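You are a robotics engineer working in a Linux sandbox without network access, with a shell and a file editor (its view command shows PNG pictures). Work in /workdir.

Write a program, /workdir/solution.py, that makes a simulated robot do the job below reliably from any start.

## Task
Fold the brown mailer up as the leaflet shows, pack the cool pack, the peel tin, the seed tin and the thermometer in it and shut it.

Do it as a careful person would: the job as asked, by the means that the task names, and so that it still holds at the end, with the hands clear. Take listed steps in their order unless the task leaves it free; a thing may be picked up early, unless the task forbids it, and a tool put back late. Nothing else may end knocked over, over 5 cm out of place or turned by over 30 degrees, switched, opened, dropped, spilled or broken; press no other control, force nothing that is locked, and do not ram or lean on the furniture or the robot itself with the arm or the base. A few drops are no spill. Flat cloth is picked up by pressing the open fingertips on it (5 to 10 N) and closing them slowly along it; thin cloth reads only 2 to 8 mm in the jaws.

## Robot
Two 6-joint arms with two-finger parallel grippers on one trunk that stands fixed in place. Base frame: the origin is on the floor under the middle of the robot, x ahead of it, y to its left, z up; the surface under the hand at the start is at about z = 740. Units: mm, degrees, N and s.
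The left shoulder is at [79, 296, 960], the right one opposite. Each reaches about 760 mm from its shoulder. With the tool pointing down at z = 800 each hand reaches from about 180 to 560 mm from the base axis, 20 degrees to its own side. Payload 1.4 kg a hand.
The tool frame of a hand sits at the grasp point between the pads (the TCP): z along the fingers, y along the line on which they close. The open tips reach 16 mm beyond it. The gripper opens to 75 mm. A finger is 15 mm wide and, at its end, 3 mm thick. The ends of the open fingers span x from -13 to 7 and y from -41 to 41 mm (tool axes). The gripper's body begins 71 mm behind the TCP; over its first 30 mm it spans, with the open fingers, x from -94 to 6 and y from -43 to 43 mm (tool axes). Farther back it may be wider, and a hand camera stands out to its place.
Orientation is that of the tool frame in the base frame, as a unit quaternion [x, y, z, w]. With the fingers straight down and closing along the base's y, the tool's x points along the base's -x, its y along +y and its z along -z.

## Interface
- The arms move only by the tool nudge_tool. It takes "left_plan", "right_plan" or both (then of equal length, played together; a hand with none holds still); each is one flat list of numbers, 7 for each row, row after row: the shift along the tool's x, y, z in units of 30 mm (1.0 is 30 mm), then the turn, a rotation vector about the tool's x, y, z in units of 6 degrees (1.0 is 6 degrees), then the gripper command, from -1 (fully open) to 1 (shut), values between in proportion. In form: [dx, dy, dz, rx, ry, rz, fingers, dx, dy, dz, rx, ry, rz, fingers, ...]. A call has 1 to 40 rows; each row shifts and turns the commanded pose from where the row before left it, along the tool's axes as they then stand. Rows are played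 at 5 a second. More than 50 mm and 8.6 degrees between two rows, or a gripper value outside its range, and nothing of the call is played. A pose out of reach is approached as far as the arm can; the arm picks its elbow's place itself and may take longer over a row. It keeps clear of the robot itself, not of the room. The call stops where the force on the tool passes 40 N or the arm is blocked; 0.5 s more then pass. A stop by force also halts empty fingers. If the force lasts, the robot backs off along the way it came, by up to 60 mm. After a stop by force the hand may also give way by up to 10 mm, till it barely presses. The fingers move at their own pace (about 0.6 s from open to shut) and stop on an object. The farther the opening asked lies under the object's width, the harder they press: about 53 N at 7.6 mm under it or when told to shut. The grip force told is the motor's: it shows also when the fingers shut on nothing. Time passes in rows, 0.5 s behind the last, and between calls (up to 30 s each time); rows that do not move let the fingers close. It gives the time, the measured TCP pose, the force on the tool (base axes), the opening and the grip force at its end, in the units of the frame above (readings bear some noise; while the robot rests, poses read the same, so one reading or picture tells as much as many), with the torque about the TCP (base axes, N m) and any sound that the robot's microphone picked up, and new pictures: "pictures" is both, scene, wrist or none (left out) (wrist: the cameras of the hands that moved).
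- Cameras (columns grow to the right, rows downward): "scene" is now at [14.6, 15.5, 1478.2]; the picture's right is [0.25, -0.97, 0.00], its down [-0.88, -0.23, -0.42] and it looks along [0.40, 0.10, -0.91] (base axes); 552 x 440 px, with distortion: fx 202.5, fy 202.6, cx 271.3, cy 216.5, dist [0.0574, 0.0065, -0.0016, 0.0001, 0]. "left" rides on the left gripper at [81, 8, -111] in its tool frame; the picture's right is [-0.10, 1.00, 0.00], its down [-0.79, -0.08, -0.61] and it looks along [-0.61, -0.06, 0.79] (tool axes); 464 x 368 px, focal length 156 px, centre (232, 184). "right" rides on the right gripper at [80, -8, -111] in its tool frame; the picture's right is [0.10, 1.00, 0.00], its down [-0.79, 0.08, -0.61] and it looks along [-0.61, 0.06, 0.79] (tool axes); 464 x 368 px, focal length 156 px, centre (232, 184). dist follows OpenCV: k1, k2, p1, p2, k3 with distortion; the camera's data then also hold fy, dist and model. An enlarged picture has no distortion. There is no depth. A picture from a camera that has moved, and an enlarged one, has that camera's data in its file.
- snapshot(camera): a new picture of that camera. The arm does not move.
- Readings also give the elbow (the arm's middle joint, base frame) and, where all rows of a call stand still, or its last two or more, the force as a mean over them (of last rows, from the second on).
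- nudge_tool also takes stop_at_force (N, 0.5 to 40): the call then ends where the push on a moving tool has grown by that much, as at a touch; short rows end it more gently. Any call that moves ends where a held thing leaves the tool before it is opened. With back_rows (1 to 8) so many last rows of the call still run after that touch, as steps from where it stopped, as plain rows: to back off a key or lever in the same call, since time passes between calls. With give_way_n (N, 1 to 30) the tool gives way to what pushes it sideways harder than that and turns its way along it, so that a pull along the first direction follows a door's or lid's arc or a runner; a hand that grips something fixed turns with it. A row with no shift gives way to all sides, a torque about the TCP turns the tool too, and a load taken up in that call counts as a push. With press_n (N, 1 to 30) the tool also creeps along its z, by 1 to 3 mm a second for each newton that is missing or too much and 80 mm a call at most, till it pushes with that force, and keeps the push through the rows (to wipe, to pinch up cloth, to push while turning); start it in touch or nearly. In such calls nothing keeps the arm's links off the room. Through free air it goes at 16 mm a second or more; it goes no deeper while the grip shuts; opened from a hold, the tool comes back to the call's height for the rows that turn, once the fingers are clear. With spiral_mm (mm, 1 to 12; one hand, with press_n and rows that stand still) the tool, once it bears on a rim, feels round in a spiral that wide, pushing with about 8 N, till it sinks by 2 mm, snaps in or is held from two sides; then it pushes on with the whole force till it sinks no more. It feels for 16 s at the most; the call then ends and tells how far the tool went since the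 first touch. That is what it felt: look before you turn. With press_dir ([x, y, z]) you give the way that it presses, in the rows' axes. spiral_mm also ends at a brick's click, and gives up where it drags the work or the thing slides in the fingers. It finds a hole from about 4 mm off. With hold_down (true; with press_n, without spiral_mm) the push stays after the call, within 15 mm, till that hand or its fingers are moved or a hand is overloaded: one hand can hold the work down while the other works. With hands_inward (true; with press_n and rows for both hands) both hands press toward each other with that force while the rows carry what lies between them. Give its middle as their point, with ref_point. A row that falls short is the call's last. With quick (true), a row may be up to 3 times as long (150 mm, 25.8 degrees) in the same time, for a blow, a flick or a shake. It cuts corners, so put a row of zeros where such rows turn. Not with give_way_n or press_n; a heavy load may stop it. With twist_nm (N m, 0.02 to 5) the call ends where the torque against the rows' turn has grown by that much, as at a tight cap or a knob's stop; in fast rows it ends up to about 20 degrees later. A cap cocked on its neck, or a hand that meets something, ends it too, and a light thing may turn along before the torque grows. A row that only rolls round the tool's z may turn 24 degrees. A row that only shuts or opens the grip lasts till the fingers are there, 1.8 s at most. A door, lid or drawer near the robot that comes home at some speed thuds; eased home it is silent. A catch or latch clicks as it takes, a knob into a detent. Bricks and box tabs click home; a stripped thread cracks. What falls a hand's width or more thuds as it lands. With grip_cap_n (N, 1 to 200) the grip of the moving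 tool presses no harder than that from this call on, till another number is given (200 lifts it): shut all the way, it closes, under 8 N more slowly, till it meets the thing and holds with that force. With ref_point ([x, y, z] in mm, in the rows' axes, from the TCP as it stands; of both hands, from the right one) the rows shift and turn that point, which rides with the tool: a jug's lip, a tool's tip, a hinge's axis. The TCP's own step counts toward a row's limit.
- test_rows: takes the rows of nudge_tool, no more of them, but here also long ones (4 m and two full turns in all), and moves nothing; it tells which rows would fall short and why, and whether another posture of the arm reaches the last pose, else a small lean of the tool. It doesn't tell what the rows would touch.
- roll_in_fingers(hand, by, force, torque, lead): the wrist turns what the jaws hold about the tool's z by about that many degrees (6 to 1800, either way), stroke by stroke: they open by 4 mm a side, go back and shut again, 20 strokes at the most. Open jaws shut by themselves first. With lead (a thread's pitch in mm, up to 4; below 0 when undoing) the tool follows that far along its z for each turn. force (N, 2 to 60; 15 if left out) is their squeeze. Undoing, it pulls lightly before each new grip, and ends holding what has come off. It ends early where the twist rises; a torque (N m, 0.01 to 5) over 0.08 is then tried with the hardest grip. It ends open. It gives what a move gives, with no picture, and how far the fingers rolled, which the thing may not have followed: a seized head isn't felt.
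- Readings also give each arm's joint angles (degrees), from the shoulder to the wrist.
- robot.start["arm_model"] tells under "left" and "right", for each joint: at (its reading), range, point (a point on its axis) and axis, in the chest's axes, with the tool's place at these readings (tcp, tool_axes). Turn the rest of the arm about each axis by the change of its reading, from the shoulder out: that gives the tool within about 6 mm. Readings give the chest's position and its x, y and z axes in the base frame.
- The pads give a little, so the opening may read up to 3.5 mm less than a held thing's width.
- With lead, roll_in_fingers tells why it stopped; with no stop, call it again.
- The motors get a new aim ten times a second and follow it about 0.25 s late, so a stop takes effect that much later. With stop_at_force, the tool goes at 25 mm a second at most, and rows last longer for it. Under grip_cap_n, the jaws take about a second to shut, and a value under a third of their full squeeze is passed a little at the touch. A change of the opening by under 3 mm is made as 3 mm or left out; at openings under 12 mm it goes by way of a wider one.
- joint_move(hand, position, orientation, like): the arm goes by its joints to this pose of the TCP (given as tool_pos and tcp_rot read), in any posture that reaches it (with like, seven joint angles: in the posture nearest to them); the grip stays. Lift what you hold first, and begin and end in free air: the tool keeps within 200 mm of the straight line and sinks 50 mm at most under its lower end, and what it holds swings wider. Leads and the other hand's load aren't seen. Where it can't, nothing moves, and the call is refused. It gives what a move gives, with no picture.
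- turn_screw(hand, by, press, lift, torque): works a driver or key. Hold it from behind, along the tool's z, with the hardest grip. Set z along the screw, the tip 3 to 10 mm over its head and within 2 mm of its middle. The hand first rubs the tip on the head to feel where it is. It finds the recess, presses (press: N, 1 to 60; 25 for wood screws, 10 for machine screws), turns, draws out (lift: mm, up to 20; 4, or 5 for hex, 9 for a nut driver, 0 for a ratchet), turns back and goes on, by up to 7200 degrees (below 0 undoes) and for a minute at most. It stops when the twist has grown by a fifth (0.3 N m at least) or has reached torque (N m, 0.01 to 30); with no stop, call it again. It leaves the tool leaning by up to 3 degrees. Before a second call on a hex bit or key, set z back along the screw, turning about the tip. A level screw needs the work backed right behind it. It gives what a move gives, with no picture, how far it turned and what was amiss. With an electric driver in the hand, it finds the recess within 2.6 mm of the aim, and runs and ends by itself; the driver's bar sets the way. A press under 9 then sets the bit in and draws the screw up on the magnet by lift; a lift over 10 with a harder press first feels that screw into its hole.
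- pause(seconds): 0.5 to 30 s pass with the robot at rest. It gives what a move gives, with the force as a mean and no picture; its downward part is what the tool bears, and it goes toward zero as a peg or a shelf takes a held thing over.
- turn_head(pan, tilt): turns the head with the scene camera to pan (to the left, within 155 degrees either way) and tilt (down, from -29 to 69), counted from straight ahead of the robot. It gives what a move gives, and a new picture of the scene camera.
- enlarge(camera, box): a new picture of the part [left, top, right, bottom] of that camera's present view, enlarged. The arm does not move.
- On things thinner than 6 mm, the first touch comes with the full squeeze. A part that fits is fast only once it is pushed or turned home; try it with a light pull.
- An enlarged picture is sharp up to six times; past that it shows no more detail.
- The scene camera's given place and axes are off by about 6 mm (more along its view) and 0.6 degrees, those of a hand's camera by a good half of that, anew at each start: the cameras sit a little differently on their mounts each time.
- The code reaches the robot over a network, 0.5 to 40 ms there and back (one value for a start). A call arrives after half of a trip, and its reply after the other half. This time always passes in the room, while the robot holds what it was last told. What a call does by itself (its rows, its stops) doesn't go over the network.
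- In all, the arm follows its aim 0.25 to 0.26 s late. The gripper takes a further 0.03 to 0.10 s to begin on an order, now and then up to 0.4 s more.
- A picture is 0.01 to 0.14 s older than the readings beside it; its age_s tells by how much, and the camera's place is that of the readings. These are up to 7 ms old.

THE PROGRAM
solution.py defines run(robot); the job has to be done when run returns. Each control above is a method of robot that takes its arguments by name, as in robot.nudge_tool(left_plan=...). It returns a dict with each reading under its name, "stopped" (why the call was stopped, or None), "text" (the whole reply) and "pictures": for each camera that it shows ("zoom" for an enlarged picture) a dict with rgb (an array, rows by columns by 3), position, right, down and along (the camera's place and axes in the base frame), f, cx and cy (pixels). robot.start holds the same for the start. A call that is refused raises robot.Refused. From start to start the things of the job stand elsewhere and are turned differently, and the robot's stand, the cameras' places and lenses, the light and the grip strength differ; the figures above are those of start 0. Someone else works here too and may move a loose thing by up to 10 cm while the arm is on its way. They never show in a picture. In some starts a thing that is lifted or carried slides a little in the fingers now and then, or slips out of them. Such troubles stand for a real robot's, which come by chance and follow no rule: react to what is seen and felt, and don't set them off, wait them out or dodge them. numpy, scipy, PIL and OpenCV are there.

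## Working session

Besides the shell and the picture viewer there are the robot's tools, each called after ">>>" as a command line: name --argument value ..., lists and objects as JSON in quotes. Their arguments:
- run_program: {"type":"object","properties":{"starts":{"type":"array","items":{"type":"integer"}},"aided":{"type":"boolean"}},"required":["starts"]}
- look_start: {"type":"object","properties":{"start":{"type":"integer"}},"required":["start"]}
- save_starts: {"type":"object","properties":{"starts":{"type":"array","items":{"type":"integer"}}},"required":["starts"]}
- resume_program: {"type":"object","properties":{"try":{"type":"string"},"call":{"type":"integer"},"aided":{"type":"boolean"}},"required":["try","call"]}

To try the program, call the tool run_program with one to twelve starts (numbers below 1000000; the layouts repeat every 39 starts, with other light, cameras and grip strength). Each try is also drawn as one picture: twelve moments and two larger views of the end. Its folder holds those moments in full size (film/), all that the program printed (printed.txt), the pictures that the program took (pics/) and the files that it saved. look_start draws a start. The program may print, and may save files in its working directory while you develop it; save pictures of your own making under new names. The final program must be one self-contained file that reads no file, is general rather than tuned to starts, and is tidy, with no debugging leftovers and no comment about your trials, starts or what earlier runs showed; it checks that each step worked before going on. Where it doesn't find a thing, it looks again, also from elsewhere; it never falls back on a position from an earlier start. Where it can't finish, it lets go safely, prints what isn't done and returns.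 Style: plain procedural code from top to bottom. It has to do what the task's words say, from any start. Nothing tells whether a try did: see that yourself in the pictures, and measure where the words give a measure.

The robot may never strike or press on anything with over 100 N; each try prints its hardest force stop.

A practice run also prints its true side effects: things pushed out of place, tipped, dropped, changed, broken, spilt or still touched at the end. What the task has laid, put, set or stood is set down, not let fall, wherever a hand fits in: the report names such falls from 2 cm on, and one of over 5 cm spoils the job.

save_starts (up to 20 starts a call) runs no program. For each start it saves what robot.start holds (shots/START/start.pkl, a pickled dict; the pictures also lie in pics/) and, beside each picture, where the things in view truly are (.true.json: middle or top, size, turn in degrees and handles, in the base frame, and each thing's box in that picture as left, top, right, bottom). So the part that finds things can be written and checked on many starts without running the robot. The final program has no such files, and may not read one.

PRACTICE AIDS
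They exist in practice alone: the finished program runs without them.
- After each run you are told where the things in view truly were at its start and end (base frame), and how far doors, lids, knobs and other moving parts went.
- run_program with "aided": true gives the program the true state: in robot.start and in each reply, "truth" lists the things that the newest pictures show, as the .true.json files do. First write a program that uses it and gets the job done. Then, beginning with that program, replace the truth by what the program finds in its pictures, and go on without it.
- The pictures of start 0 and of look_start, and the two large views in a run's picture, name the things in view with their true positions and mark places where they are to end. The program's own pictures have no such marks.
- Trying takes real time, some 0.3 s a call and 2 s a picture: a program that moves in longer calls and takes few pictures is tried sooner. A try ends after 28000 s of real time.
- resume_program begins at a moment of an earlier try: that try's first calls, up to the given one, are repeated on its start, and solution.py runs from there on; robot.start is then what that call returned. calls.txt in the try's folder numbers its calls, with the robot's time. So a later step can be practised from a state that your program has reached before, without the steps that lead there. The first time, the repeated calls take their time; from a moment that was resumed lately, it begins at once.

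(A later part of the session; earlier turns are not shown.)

```bash
cd /workdir; cat kin.py motion.py
```

```text
import numpy as np
from scipy.spatial.transform import Rotation as Rot

SIDE = {'left': 1.0, 'right': -1.0}
LIMITS = np.array([[-148, 173], [-88, 118], [2, 175], [-88, 88], [2, 178], [-118, 118]], float)

def rot(axis, deg):
    axis = np.asarray(axis, float)
    return Rot.from_rotvec(axis / np.linalg.norm(axis) * np.radians(deg)).as_matrix()

def pose(R, p):
    T = np.eye(4); T[:3, :3] = R; T[:3, 3] = p
    return T

def chain(hand):
    s = SIDE[hand]
    P = np.array([[60, 300 * s, 919], [80, 300 * s, 960], [80, 300 * s, 1224], [20, 300 * s, 1469], [-19.5, 300 * s, 1543], [20, 300 * s, 1543]], float)
    A = np.array([[0, 0, -s], [0, 1, 0], [0, 1, 0], [0, 1, 0], [-s, 0, 0], [0, 1, 0]], float)
    return P, A, pose([[1, 0, 0], [0, 0, -s], [0, s, 0]], [64, 133.7 * s, 1543])

def fk(hand, q, full=False):
    P, A, T0 = chain(hand)
    T = np.eye(4); pts = []; axs = []
    for j in range(6):
        pts.append(T[:3, :3] @ P[j] + T[:3, 3]); axs.append(T[:3, :3] @ A[j])
        R = rot(A[j], q[j]); T = T @ pose(R, P[j] - R @ P[j])
    return (T @ T0, np.array(pts), np.array(axs)) if full else T @ T0

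def ik(hand, T):
    """Joint angles (elbow up) and their least distance from a limit; that is negative out of reach."""
    s = SIDE[hand]
    x, z = T[:3, 0], T[:3, 2]
    W = T[:3, 3] - 166.3 * z - 44 * x - [60, 300 * s, 960]
    az = np.arctan2(W[1], W[0])
    e = np.array([np.cos(az), np.sin(az), 0]); n = np.array([-e[1], e[0], 0])
    pitch = np.arctan2(z @ e, z[2]) % (2 * np.pi)
    q5 = np.degrees(np.arccos(np.clip(-s * (z @ n), -1, 1)))
    r = W @ e - 20 - 74 * np.sin(pitch); h = W[2] - 74 * np.cos(pitch)
    d = np.hypot(r, h); a, b = 264.0, np.hypot(245, 60)
    c = (d * d - a * a - b * b) / (2 * a * b)
    bend = np.arccos(np.clip(c, -1, 1))
    q2 = np.arctan2(r, h) - np.arctan2(b * np.sin(bend), a + b * np.cos(bend))
    q3 = bend + np.arctan2(60, 245)
    a5 = e * np.cos(pitch) - np.array([0, 0, np.sin(pitch)])
    q6 = np.degrees(np.arctan2(-s * (np.cross(a5, x) @ z), a5 @ x))
    q = np.array([-s * np.degrees(az), np.degrees(q2), np.degrees(q3), np.degrees(pitch - q2 - q3), q5, q6])
    margin = min((q - LIMITS[:, 0]).min(), (LIMITS[:, 1] - q).min(), (a + b - d) / 2)
    return q, margin
import re
G = {}
UP = np.array([0, 0, 1.0])
DOWN = np.diag([-1.0, 1.0, -1.0])
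TIP = np.array([0, 0, 16.0])
STIFF = np.array([200, 330, 250, 27, 30, 10.]) * np.pi / 180
PLAY = np.array([.12, .3, .12, .55, .6, .55])
CORNERS = np.array([(x, y, z) for x, z in ((6, 16), (-92, -56), (-94, -101), (97, -96), (97, -130), (-80, -200), (-8, -200)) for y in (-30, 30)], float)

def sn(a): return np.sin(np.radians(a))
def cs(a): return np.cos(np.radians(a))
def xf(T, P): return np.asarray(P, float) @ T[:3, :3].T + T[:3, 3]
def shift(p): return pose(np.eye(3), p)
def inv(T): return np.linalg.inv(T)
def norm(v): return np.linalg.norm(v)
def axes(z, x=None, y=None):
    z = np.array(z, float) / norm(z)
    x = np.cross(y, z) if x is None else np.array(x, float)
    x -= z * (x @ z); x /= norm(x)
    return np.array([x, np.cross(z, x), z]).T
def aim(lean, toward, roll=0):
    """Fingers leant from straight down toward azimuth `toward`; at roll 0 the camera trails, underneath."""
    return rot(UP, toward) @ rot([0, -1, 0], lean) @ rot(UP, roll) @ DOWN
def between(A, B, t):
    rv = Rot.from_matrix(A[:3, :3].T @ B[:3, :3]).as_rotvec()
    return pose(A[:3, :3] @ Rot.from_rotvec(rv * t).as_matrix(), A[:3, 3] + t * (B[:3, 3] - A[:3, 3]))
def gap(A, B):
    return norm(A[:3, 3] - B[:3, 3]), np.degrees(Rot.from_matrix(A[:3, :3].T @ B[:3, :3]).magnitude())
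def lowest(R, w=0):
    C = np.array([(x, y, 16) for x in (-6, 6.5) for y in (-w / 2 - 3, w / 2 + 3)]); z = C @ R[2]
    return C[z < z.min() + 1.0].mean(0)
def room(hand, T):
    """How far the pose is from the arm's limits and from the robot's stand, in degrees or the like."""
    P = xf(T, CORNERS)
    return min(ik(hand, T)[1], np.maximum(P[:, 0] - 162, P[:, 2] - 885).min() / 2)

def call(name, **k):
    r = getattr(G['robot'], name)(**k)
    if 'left_tool_pos' in r: G['r'] = r
    log(name, r, args=k)
    return r
def read(hand): return pose(Rot.from_quat(G['r'][hand + '_tcp_rot']).as_matrix(), G['r'][hand + '_tool_pos'])
def where(hand): return to_true(hand, read(hand))
def force(hand): return np.array(G['r'][hand + '_contact_force'], float)
def width(hand): return G['r'][hand + '_grip_width']
def take_stock(hand):
    """The hand's aim is where it is now."""
    G[hand].update(cmd=read(hand), T=where(hand), F=np.zeros(3), q=ik(hand, read(hand))[0])
def begin(robot):
    G.update(robot=robot, r=robot.start)
    for h in SIDE:
        G[h] = dict(at=TIP, w=75, lag=np.zeros(6), adrift=True); take_stock(h)

def world(R, p, point=TIP, F=(0, 0, 0), w=0):
    """A goal: tool axes R, tool point `point` at p, pushing with F, jaws w apart."""
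    return dict(T=pose(R, np.array(p, float) - R @ point), F=np.array(F, float), at=np.array(point, float), w=w)
def moved(g, T): return dict(g, T=T @ g['T'], F=T[:3, :3] @ g['F'])
def goal(*a, **k): return moved(world(*a, **k), G['B'])
def stay(hand, **k): return dict({n: G[hand][n] for n in ('T', 'F', 'at', 'w')}, **k)
def back_off(g, mm, up=0): return dict(moved(g, shift(up * UP - mm * g['T'][:3, 2])), F=np.zeros(3))
def blend(hand, a, b, t, free):
    g = {k: a[k] + t * (b[k] - a[k]) for k in ('F', 'at', 'w')}
    if free and t < 1:
        qa, qb = ik(hand, a['T'])[0], ik(hand, b['T'])[0]
        return dict(g, T=fk(hand, qa + t * (qb - qa)), w=b['w'])
    return dict(g, T=between(a['T'] @ shift(a['at']), b['T'] @ shift(b['at']), t) @ shift(-g['at']))
def command(hand, g):
    """The pose to ask for, allowing for the joints' errors, softness and friction."""
    H = G[hand]; q = ik(hand, g['T'])[0]; _, P, A = fk(hand, q, True)
    tau = (np.cross((xf(g['T'], g['at']) - P) / 1e3, g['F']) * A).sum(1)
    q = q - joint_error(hand, q)
    H['lag'] = np.clip(H['lag'] + (q - H['q']) / .4, -1, 1); H['q'] = q
    return fk(hand, q + tau / STIFF + PLAY * H['lag'])
def drive(mm=30, deg=7, settle=0, free=False, pictures=None, carry_on=3, **k):
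    """Takes the hands named through their goals together; tells whether they got through without a stop."""
    ways = {h: k.pop(h) for h in SIDE if h in k}
    ways = {h: w if isinstance(w, list) else [w] for h, w in ways.items()}
    rows = {h: [] for h in ways}; ends_at = []; G['free'] = free
    others = {h: [stay(h)] for h in SIDE if h not in ways and norm(G[h]['F'])}
    for i in range(max(map(len, ways.values()))):
        to = {h: w[min(i, len(w) - 1)] for h, w in ways.items()}; n = 1
        for h, g in to.items():
            d, a = gap(G[h]['T'], g['T'])
            n = max(n, int(np.ceil(max(d / mm, a / deg, norm(g['F'] - G[h]['F']) / 8))))
            if room(h, g['T']) < 0: print('UNREACHABLE', len(LOG), h, g['T'][:3, 3], ik(h, g['T']), room(h, g['T']))
        for j in range(n):
            gs = {h: blend(h, G[h], g, (j + 1) / n, free) for h, g in to.items()}
            ends = {h: command(h, g) for h, g in gs.items()}
            parts = int(max(max(np.divide(gap(G[h]['cmd'], T), (48, 8.4))) for h, T in ends.items())) + 1
            for h, T in ends.items():
                D = between(np.eye(4), inv(G[h]['cmd']) @ T, 1); A = np.eye(4); G[h]['cmd'] = T
                for m in range(parts):
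                    B = between(np.eye(4), D, (m + 1) / parts); E = inv(A) @ B; A = B
                    rows[h].append([*E[:3, 3] / 30, *np.degrees(Rot.from_matrix(E[:3, :3]).as_rotvec()) / 6, np.clip(1 - gs[h]['w'] / 37.5, -1, 1)])
        for h, g in to.items(): G[h].update(g)
        ends_at.append(len(rows[h]))
    for r in rows.values(): r += [[0] * 6 + r[-1][6:]] * settle
    n = max(map(len, rows.values()))
    for i in range(0, n, 40):
        plans = {h + '_plan': [float(x) for row in r[i:i + 40] for x in row] for h, r in rows.items()}
        if pictures and i + 40 >= n: plans['pictures'] = pictures
        r = call('nudge_tool', **plans, **k)
        for h in SIDE:
            if r['stopped'] or h + ' hand out of reach' in r['text']:
                take_stock(h); G[h]['adrift'] = True
        if r['stopped'] and carry_on and 'left the tool' in r['stopped']:
            done = min(np.searchsorted(ends_at, i + int(re.search(r'row (\d+)', r['stopped'])[1])), len(ends_at) - 1) if 'row' in r['stopped'] else -1
            return drive(mm, deg, settle, free, pictures, carry_on - 1, **{h: w[min(done, len(w) - 1):] for h, w in ways.items()}, **others, **k)
        if r['stopped']: return False
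    return True
def travel(**k): return drive(42, 7.5, free=True, **k)
def miss(hand): return xf(G[hand]['T'], G[hand]['at']) - xf(where(hand), G[hand]['at'])
def give(hand):
    """mm per N at the hand's working point."""
    g = G[hand]; _, P, A = fk(hand, ik(hand, g['T'])[0], True)
    J = np.cross(A, xf(g['T'], g['at']) - P)
    return J.T @ (J / (STIFF * 180 / np.pi)[:, None]) / 1e3
def insist(hand, tol=2.0, times=3, most=15):
    """Pushes harder, up to `most`, until the working point is where it is meant to be."""
    for i in range(times):
        if norm(miss(hand)) < tol: break
        F = G[hand]['F'] + np.linalg.solve(give(hand), miss(hand)) * .9
        drive(**{hand: stay(hand, F=F * min(1, most / norm(F)))})
def bear(hand, want, tol=3.5, times=2):
    """Corrects the height of the aim until the hand presses down with `want`; returns by how much."""
    total = 0
    for i in range(times):
        e = force(hand)[2] - want
        if abs(e) < tol: break
        dz = np.clip(e / 2.2, -5, 5); total += dz
        drive(**{hand: moved(stay(hand), shift(dz * UP))})
    return total
def home(hand, w=75): return world(aim(20, -35 * SIDE[hand]), [295, 310 * SIDE[hand], 890], w=w)
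def go_home(*hands):
    hands = hands or tuple(SIDE)
    travel(**{h: home(h, G[h]['w']) for h in hands})
    for h in hands:
        if G[h]['adrift']:
            T = G[h]['cmd']; G[h]['adrift'] = False
            call('joint_move', hand=h, position=T[:3, 3].tolist(), orientation=Rot.from_matrix(T[:3, :3]).as_quat().tolist(), like=G['r'][h + '_joint angles'])
```

```bash
cd /workdir; cat job.py
```

```text
MIDDLE = np.array([0, 60, THICK])
def pose2(B): return np.array([B[0, 3], B[1, 3], np.degrees(np.arctan2(B[1, 0], B[0, 0]))])
def placed(A, B, t): return between(A @ shift(MIDDLE), B @ shift(MIDDLE), t) @ shift(-MIDDLE)
def upright(hand, p, lean=0, roll=0): return aim(lean, np.degrees(np.arctan2(p[1] - 300 * SIDE[hand], p[0] - 60)), roll)
def slide(B, spots, press=7):
    A = G['B']; dz = {h: 0 for h in spots}
    def g(h, t, z=0, f=0, pull=0):
        p = xf(placed(A, B, t), [*spots[h], THICK]); d = xf(placed(A, B, t + .01), [*spots[h], THICK]) - p
        return world(upright(h, p), p + UP * (z + dz[h]), TIP, f * (pull * d / norm(d) - UP))
    travel(**{h: g(h, 0, 35) for h in spots})
    drive(**{h: [g(h, 0, 7), g(h, 0), g(h, 0, 0, press)] for h in spots}, mm=10)
    for h in spots: dz[h] += bear(h, press + 3)
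    drive(**{h: [g(h, t, 0, press, 1.0) for t in np.linspace(0, 1, 6)] for h in spots}, mm=20)
    drive(**{h: [g(h, 1, 3), g(h, 1, 35)] for h in spots}, mm=15)
    G['B'] = B

def flap_axes(out, a):
    d = np.array([*out, 0.0])
    return cs(a) * d + sn(a) * UP, cs(a) * UP - sn(a) * d
def toward_robot(): return G['B'][:3, :3].T @ [-1, 0, 0]
def pinch_up(hand, crease, out, length, tilt=40, dip=-3.7, cap=13, lean=0):
    """One fingertip in the crease, the other on the flap's edge; the hand tilts and takes the flap up."""
    c, d = np.array([*crease, THICK]), np.array([*out, 0.0]); wide = length + 13
    def way(t, f=0, z=0, w=0, share=0):
        e, n = flap_axes(out, t); R = axes(-n, x=toward_robot()) @ rot([0, -1, 0], lean)
        return goal(R, c + share * length * e + UP * z, (min(lean, 6), np.sign(R[:, 1] @ e) * (share - .5) * length, 16), -f * UP, w)
    level = lambda f, z, w=wide: way(dip, f, z - 1.4 - length / 2 * sn(dip), w, .5)
    travel(**{hand: level(0, 40)})
    drive(**{hand: [level(0, 8), level(0, 0), level(14, 0)]}, mm=8)
    dz = bear(hand, 21)
    drive(**{hand: level(14, dz, 0)}, settle=5, grip_cap_n=cap); print('   shut', width(hand), force(hand)[2])
    for t in ([7, 13] if tilt < 15 else [7, tilt * .6, tilt]):
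        ok = drive(**{hand: way(t, 16, dz)}, deg=6, grip_cap_n=cap if t < 8 else 22) and width(hand) > length - 14; print('   tilt', t, width(hand), force(hand)[2])
        if not ok: break
        if t < tilt: dz += bear(hand, 21)
    if ok: call('pause', seconds=3)
    peek('pinched')
    drive(**{hand: [way(t / 2, 10, dz), way(t / 2, 0, 5)]}, deg=6)
    drive(**{hand: way(t / 2, 0, 8, wide)}, settle=1, grip_cap_n=200)
    drive(**{hand: way(t / 2, 0, 50, wide)})
    return ok

def above(hand, g, height):
    """The goal lifted to that height over the table, leant forward as far as the arm needs."""
    p = xf(g['T'], TIP); p[2] = TABLE + height
    side = np.cross(p - [60, 300 * SIDE[hand], 0], UP) * [1, 1, 0]
    return max((world(rot(side, a) @ g['T'][:3, :3], p, w=g['w']) for a in range(0, 41, 5)), key=lambda o: min(room(hand, o['T']), 8))
def hop(hand, g, height=250):
    travel(**{hand: [above(hand, stay(hand), height), above(hand, g, height)]})
    drive(**{hand: g}, mm=35)
def hold(hand, R, spot, press=22, height=0):
    g = lambda z, f: goal(R, [*spot, THICK + z], lowest(R), -f * UP)
    if height: hop(hand, g(40, 0), height)
    else: travel(**{hand: back_off(g(40, 0), 60)})
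    drive(**{hand: g(10, 0)}, mm=20)
    drive(**{hand: [g(0, 0), g(0, press - 6)]}, mm=5); bear(hand, press); sh('hold', hand)
def let_go(hand, mm=60, up=40):
    g = stay(hand)
    drive(**{hand: [back_off(g, 0, 4), back_off(g, mm, up)]}, mm=25)
def poke(crease, out, r, z, lean, F=(0, 0), w=0):
    """Fingers that point in over a crease; the upper one's tip is r outside the crease and z above the table."""
    d = np.array([*out, 0.0]); R = axes(-sn(lean) * d - cs(lean) * UP, x=toward_robot())
    return goal(R, [*crease, 0] + r * d + z * UP, (0, -(w / 2 + 3) * np.sign(R[:, 1] @ d), 16), F[0] * d + F[1] * UP, w)
def on_flap(crease, out, a, r, lean, f=0):
    return poke(crease, out, r * cs(a) + 1.4 * sn(a), 1.4 + r * sn(a) - 1.4 * cs(a), lean, (-f * sn(a), f * cs(a)))
def overfold(hand, crease, out, angles, leans, holder=None):
    """Pushes a long wall over past upright, holds it there till the crease has set, and lets it come back."""
    way = lambda a, f, r=0: on_flap(crease, out, a, r or 50 - a / 25, np.interp(a, angles, leans), f)
    drive(**{hand: [way(a, 1 + a / 25) for a in np.linspace(angles[0], 136, 9)] + [way(146, 26 if holder else 20)]}, mm=10); sh('peak', hand)
    if holder:
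        let_go(holder, 70, 20)
        drive(**{hand: way(150, 30)})
    call('pause', seconds=8); peek('peak')
    drive(**{hand: [way(a, f, r) for a, f, r in ((135, 5, 43), (120, 3, 41), (100, 1, 39), (80, 0, 38), (70, 0, 38))]}, mm=15)
    drive(**{hand: back_off(stay(hand), 40, 20)})
def fold_back(holder, hand):
    c, out = (-22 * toward_robot()[0].round(), 56.5), (0, 1)
    hold(holder, axes([0, sn(20), -cs(20)], x=toward_robot()), (45 * toward_robot()[0].round() * -1, -15))
    travel(**{hand: poke(c, out, 250, 50, 57)})
    drive(**{hand: [poke(c, out, 234, 10, 57), poke(c, out, 202, 10, 57), poke(c, out, 198, 25, 68)]}, mm=10)
    drive(**{hand: [on_flap(c, out, a, r, 80) for a, r in ((16, 198), (33, 198), (52, 198), (35, 195), (33, 150), (32, 110))]}, mm=20)
    drive(**{hand: [on_flap(c, out, a, 105 + a / 6, 80, 2) for a in (45, 60, 70, 80)]}, mm=20); peek('up')
    drive(**{hand: [on_flap(c, out, a, 112, 80) for a in (60, 40)] + [poke(c, out, 90, 24, 68)]}, mm=25)
    drive(**{hand: [poke(c, out, 43, 22, 68)]}, mm=12)
    overfold(hand, c, out, [35, 50, 80, 146], [68, 76, 76, 45], holder); G['ang'].update(back=84, lid=-25)
def fold_front(holder, hand):
    c, out = (0, -56.5), (0, -1)
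    travel(**{hand: poke(c, out, 85, 50, 50)})
    hold(holder, axes([0, sn(7), -cs(7)], x=toward_robot()) @ rot([0, -1, 0], 12), (0, 12), height=260)
    drive(**{hand: [poke(c, out, 70, 10, 50), poke(c, out, 46, 10, 50)]}, mm=10); sh('under', hand); peek('under')
    overfold(hand, c, out, [20, 50, 140], [50, 60, 60]); G['ang']['front'] = 85
    let_go(holder, 0, 85)
def carry_box(hand, B):
    """Takes the front wall between the fingers and draws the mailer over the table."""
    A = G['B']; R = axes(-UP, x=toward_robot() * [1, 0, 0]) @ rot([0, -1, 0], 18)
    g = lambda t, z, w: moved(world(R, [0, -57, z], w=w), placed(A, B, t))
    drive(**{hand: g(0, 85, 45)})
    drive(**{hand: g(0, 25, 45)}, mm=20)
    drive(**{hand: g(0, 25, 0)}, settle=3); print('   grip', width(hand))
    drive(**{hand: [g(t, 27, 0) for t in np.linspace(0, 1, 8)]}, mm=20, deg=5, settle=1)
    drive(**{hand: [g(1, 25, 0), g(1, 25, 45)]}, settle=2)
    drive(**{hand: g(1, 100, 45)}); G['B'] = B
def side_hand(s): return 'right' if s > 0 else 'left'
def hold_base(s):
    """The other hand holds the floor of the mailer down for work on side s."""
    R = rot([0, 1, 0], -10 * s) @ axes([0, sn(22), -cs(22)], x=[0, -1, 0])
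    g = lambda z, f: goal(R, [-30 * s, -12, THICK + z], lowest(R), -f * UP); hand = side_hand(-s)
    travel(**{hand: g(110, 0)})
    drive(**{hand: g(10, 0)}, mm=20)
    drive(**{hand: [g(0, 0), g(0, 14)]}, mm=5); bear(hand, 20); sh('hold', hand)
def fold_ear(s, e):
    hand = side_hand(s); wall = 'back' if e > 0 else 'front'; W = frames({wall: G['ang'][wall]})[wall]
    clear = 8 if e > 0 else 18
    def way(a, r=28, f=0, z=20, off=0):
        d, n = np.array([s * cs(a), 0, sn(a)]), np.array([s * sn(a), 0, -cs(a)])
        yaw = np.interp(a, [30, 145], [8, 40] if e > 0 else [0, 10])
        R = axes([-s * sn(57) * cs(yaw), sn(57) * sn(yaw), -cs(57)], x=[0, -1, 0])
        p = xf(W, [90 * s, (56.5 + z) * e, 1.4] + r * d + (7 + off) * n); p[2] = z
        return goal(R, p, TIP, [-f * s * sn(min(a, 90)), -f * e * cs(min(a, 90)), 0])
    a0 = -20 if e > 0 else -14
    travel(**{hand: way(a0, 80, 0, 45, clear)})
    drive(**{hand: [way(a0, 60, 0, 20, clear), way(a0, 40, 0, 20, clear)] + [way(a, 38 - a / 9, .5 + a / 70) for a in range(0, 101, 20)]}, mm=12); peek('100')
    drive(**{hand: [way(a, r, f) for a, r, f in ((120, 30, 2.5), (135, 36, 3.5), (146, 42, 4.5))]}, mm=12); sh('ear', hand)
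    call('pause', seconds=6); peek('peak')
    drive(**{hand: [way(125, 32), way(95), way(75, off=25, z=25), way(75, off=60, z=55)]}, mm=20)
    G['ang'][wall[0] + 'ear' + 'RL'[s < 0]] = 88; look('rel')
def leave_base(s):
    hand = side_hand(-s); g = stay(hand)
    drive(**{hand: [back_off(g, 0, 4), back_off(g, 0, 110)]}, mm=25); go_home(hand)
def fold_side(s):
    hand = side_hand(s); c, out = (93.2 * s, -14), (s, 0)
    def way(a, b, lean, f=0, w=0, d=44):
        r = 58.1 * cs(a) + 6.8 * cs(a + b / 2) + (d - 6.8) * cs(a + b) + 1.4 * sn(a + b)
        z = 1.4 + 58.1 * sn(a) + 6.8 * sn(a + b / 2) + (d - 6.8) * sn(a + b) - 1.4 * cs(a + b)
        return tip(r, z, lean, (-f * sn(a + b), f * cs(a + b)), w, np.interp(a + b, [120, 200], [3, 0]))
    def tip(r, z, lean, F=(0, 0), w=0, side=3):
        R = rot([0, s, 0], lean) @ axes([0, sn(20), -cs(20)], x=[0, -1, 0])
        return goal(R, [c[0] + s * r, c[1], z], (0, -(w / 2 + side) * s * np.sign(R[0, 1]), 16), [s * F[0], 0, F[1]], w)
    travel(**{hand: tip(150, 50, 55)})
    drive(**{hand: [tip(132, 11, 55), tip(104, 11, 55)]}, mm=10); sh('under', hand); peek('under')
    drive(**{hand: [way(a, 20 + .3 * a, np.interp(a, [10, 40, 86], [58, 62, 32]), 1 + a / 50, 0, 44 + a / 15) for a in (10, 25, 40, 55, 70, 80, 86)]}, mm=12); sh('up', hand); peek('up')
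    def roll(b, d, lean, f, off=0):
        r, z = d * cs(b), 61.5 + d * sn(b)
        return tip(r, z, lean, (0, -f), (off + 1 - r) / cs(lean), 0)
    drive(**{hand: roll(132, 51, 32, 2, 22)}, mm=6, settle=1); sh('open', hand); peek()
    drive(**{hand: [roll(*a) for a in ((135, 50, 55, 3), (153, 43, 44, 4), (170, 37, 32, 5))]}, mm=6, deg=4); sh('170', hand); peek()
    drive(**{hand: [roll(*a) for a in ((195, 41, 18, 4), (222, 45, 4, 3))]}, mm=6, deg=4); sh('222', hand); peek()
    drive(**{hand: [roll(*a) for a in ((229, 33, 0, 0), (240, 25, 0, 0))]}, mm=5, deg=4); sh('240', hand); peek()
    drive(**{hand: tip(-8, 42, 0, w=9.5, side=0)}, settle=2); sh('shut', hand); peek(); print(G['r'][hand + '_finger_force'])
    drive(**{hand: tip(-8, 24, 0, (0, -14), 9.5, 0)}, mm=3, settle=1); sh('seat', hand); peek('seat'); print(G['r'][hand + '_finger_force'])
    drive(**{hand: dict(back_off(stay(hand), 0, 3), w=30)}, settle=2, grip_cap_n=200)
    drive(**{hand: back_off(stay(hand), 0, 80)}); look('end')
def straighten(s, e):
    """Pushes a long wall upright again by its end."""
    hand = side_hand(s); yaw = -8 if e > 0 else 20
    R = axes([-s * sn(60) * cs(yaw), sn(60) * sn(yaw), -cs(60)], x=[0, -1, 0])
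    g = lambda u, off, z=34, f=0: goal(R, [u * s, (56.5 + 8 + off) * e, z], TIP, [0, -f * e, 0])
    travel(**{hand: g(150, 20, 55)})
    drive(**{hand: [g(120, 20), g(83, 20), g(83, -3, f=2)]}, mm=12, settle=1); sh('push', hand); peek('push')
    drive(**{hand: [g(83, 12), g(150, 12, 55)]}, mm=20); look('straight')

def jaws(xy, toward, lean, w, z=0, tilt=0):
    R = rot([cs(toward), sn(toward), 0], tilt) @ aim(lean, toward)
    return world(R, [*xy, 11 + z], (-2, 0, 9), w=w)
def pick(hand, xy, toward, lean, size):
    g = lambda z, w: moved(jaws(xy, toward, lean, w, z), shift(TABLE * UP))
    travel(**{hand: g(90, 75)})
    drive(**{hand: [g(25, 75), g(0, 75)]}, mm=15)
    drive(**{hand: g(0, 0)}, settle=5, grip_cap_n=25); print('   holds', width(hand), size)
    drive(**{hand: g(100, 0)})
def pack(hand, spot, toward, lean, size, tilt):
    g = lambda z, w: moved(jaws(spot, toward, lean, w, THICK + z + size / 2 * abs(sn(tilt)), tilt), G['B'])
    travel(**{hand: [home(hand, 0), g(100, 0)]})
    drive(**{hand: [g(25, 0), g(0, 0)]}, mm=12, settle=1); sh('down', hand)
    drive(**{hand: g(0, size + 7)}, settle=2, grip_cap_n=200); sh('open', hand)
    drive(**{hand: [back_off(stay(hand), 30), g(100, size + 7)]}, mm=20)
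def on_lid(s, lid, a, w, r=40, off=0):
    """The side's hand at the lid, its front fingertip on the wing when that is folded by a."""
    R = axes([-s * sn(62) * cs(5), -cs(62), -sn(62) * sn(5)], x=[0, -1, 0]); o = 3.5 + off
    p = [s * (82.2 + r * cs(a) + o * sn(a)), 178, 1.4 + r * sn(a) - o * cs(a)]
    return moved(world(R, p, (0, (w / 2 + 1.5) * np.sign(R[2, 1]), 16), w=w), G['B'] @ frames(dict(back=89, lid=lid))['lid'])
def on_top(s, lid, tuck, w, off=0, f=0):
    """The side's hand astride the tuck flap, pushing down along the lid with f."""
    lean = 58 if s < 0 else 38
    R = axes([-s * sn(lean), -cs(lean), 0], x=[0, -1, 0]); F = frames(dict(back=89, lid=lid, tuck=tuck))
    g = moved(back_off(world(R, [18 * s, 240, 1.4], w=w), off), G['B'] @ F['tuck'])
    return dict(g, F=-f * (G['B'] @ F['lid'])[:3, 1])
def fold_wing(s):
    hand, holder = side_hand(s), side_hand(-s); lid, tuck = G['ang']['lid'], G['ang']['tuck']; work = 10
    front = lambda z, w: goal(aim(42, 90 + 90 * s), [58 * s, -57, z], w=w)
    travel(**{holder: [above(holder, stay(holder, w=70), 260), on_top(-s, lid, tuck, 70, 85)], hand: front(95, 40)})
    drive(**{holder: on_top(-s, lid, tuck, 70), hand: front(42, 40)}, mm=20)
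    drive(**{holder: on_top(-s, lid, tuck, 0), hand: front(42, 0)}, settle=3); sh('top', holder); peek('top')
    drive(**{holder: [on_top(-s, a, tuck, 0, f=f) for a, f in zip(np.linspace(lid, work, 4), (0, 4, 10, 18))]}, mm=15); sh('work', holder); peek('work')
    drive(**{hand: front(42, 40)}, settle=1)
    drive(**{hand: back_off(front(42, 40), 80, 10)}); look('free')
    travel(**{hand: [moved(on_lid(s, work, 0, 50, 130, -60), shift(20 * UP)), on_lid(s, work, 0, 50, 85, 14)]})
    drive(**{hand: [on_lid(s, work, 0, 50, 40, 12)] + [on_lid(s, work, a, 50) for a in (0, 20, 40, 60, 80, 100)]}, mm=12); sh('100', hand); peek('100')
    drive(**{hand: [on_lid(s, work, a, 40 * sn(a) + 3.5) for a in (120, 135, 150, 160)]}, mm=8, settle=2); sh('160', hand); peek('160')
    call('pause', seconds=7); peek('held')
    drive(**{hand: [on_lid(s, work, a, 40 * sn(a) + 8) for a in (140, 120, 100)] + [on_lid(s, work, 80, 55), on_lid(s, work, 80, 55, off=50)]}, mm=15)
    if s < 0:
        travel(**{hand: [on_lid(s, work, 0, 50, 110, -40), front(95, 40)]}); look('pin')
        drive(**{hand: front(42, 40)}, mm=20)
        drive(**{hand: front(42, 0)}, settle=3)
        drive(**{holder: [on_top(-s, a, t, 0) for a, t in ((8, 40), (0, 62), (-10, 83), (-20, 100))]}, mm=12, deg=5, settle=2); sh('tuck', holder); peek('tuck')
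        drive(**{holder: [on_top(-s, a, t, 0) for a, t in ((-10, 80), (5, 60), (22, 50))]}, mm=12, deg=5); peek('back'); tuck = 50
    drive(**{holder: on_top(-s, 5, tuck, 0)}, mm=15)
    drive(**{holder: on_top(-s, 5, tuck, 70), hand: stay(hand, w=40)}, settle=2)
    drive(**{holder: on_top(-s, 5, tuck, 70, 70), hand: back_off(stay(hand), 70, 10)}); go_home(); look('wing')
def on_tuck(lid, tuck, lean, f=0, off=0, slack=0):
    """The right hand astride the lid's front crease: the near fingertip on the tuck flap, the far one on the lid."""
    F = frames(dict(back=89, lid=lid, tuck=tuck)); I = xf(F['tuck'], [0, 224 + 31, -off])
    R = axes([0, sn(lean), -cs(lean)], x=[1, 0, 0]) @ rot([0, -1, 0], 28); side = np.sign(R[1, 1])
    w = xf(inv(F['lid']), I)[2] / -(side * R[:, 1] @ F['lid'][:3, 2]); w = min(w + slack, 70)
    return goal(R, I, (5, -side * w / 2, 16), -f * F['lid'][:3, 1], w)
def shut(hand='right'):
    lid, tuck = G['ang']['lid'], G['ang']['tuck']; start = lambda off: on_tuck(lid, tuck, 10, off=off, slack=35)
    travel(**{hand: [above(hand, stay(hand), 260), back_off(start(12), 50)]})
    drive(**{hand: [start(12), start(0)]}, mm=15); peek('on')
    for way in (((lid + 5, 70, 10, 3, 0, 25),), ((25, 90, 10, 5, 0, 14),), ((28, 105, 10, 6, 0, 5), (30, 116, 10, 4)), ((42, 116, 16, 3), (55, 116, 25, 2)), ((62, 116, 30, 2), (70, 116, 33, 2))):
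        drive(**{hand: [on_tuck(*a) for a in way]}, mm=8, deg=4); sh(str(way[-1]), hand); peek()
    g = stay(hand)
    drive(**{hand: on_tuck(70, 116, 18, off=22)}, mm=6, deg=4); sh('let', hand); peek()
    drive(**{hand: back_off(stay(hand), 0, 55)}); look('up')
    R = aim(15, 90); g = lambda z, f=0: goal(R, [0, -30, z], lowest(R), -f * UP)
    drive(**{hand: g(125)})
    drive(**{hand: [g(95), g(62), g(61, 14)]}, mm=8); sh('down', hand); peek()
    call('pause', seconds=6)
    drive(**{hand: [g(66), g(130)]}, mm=15); look('shut')
```

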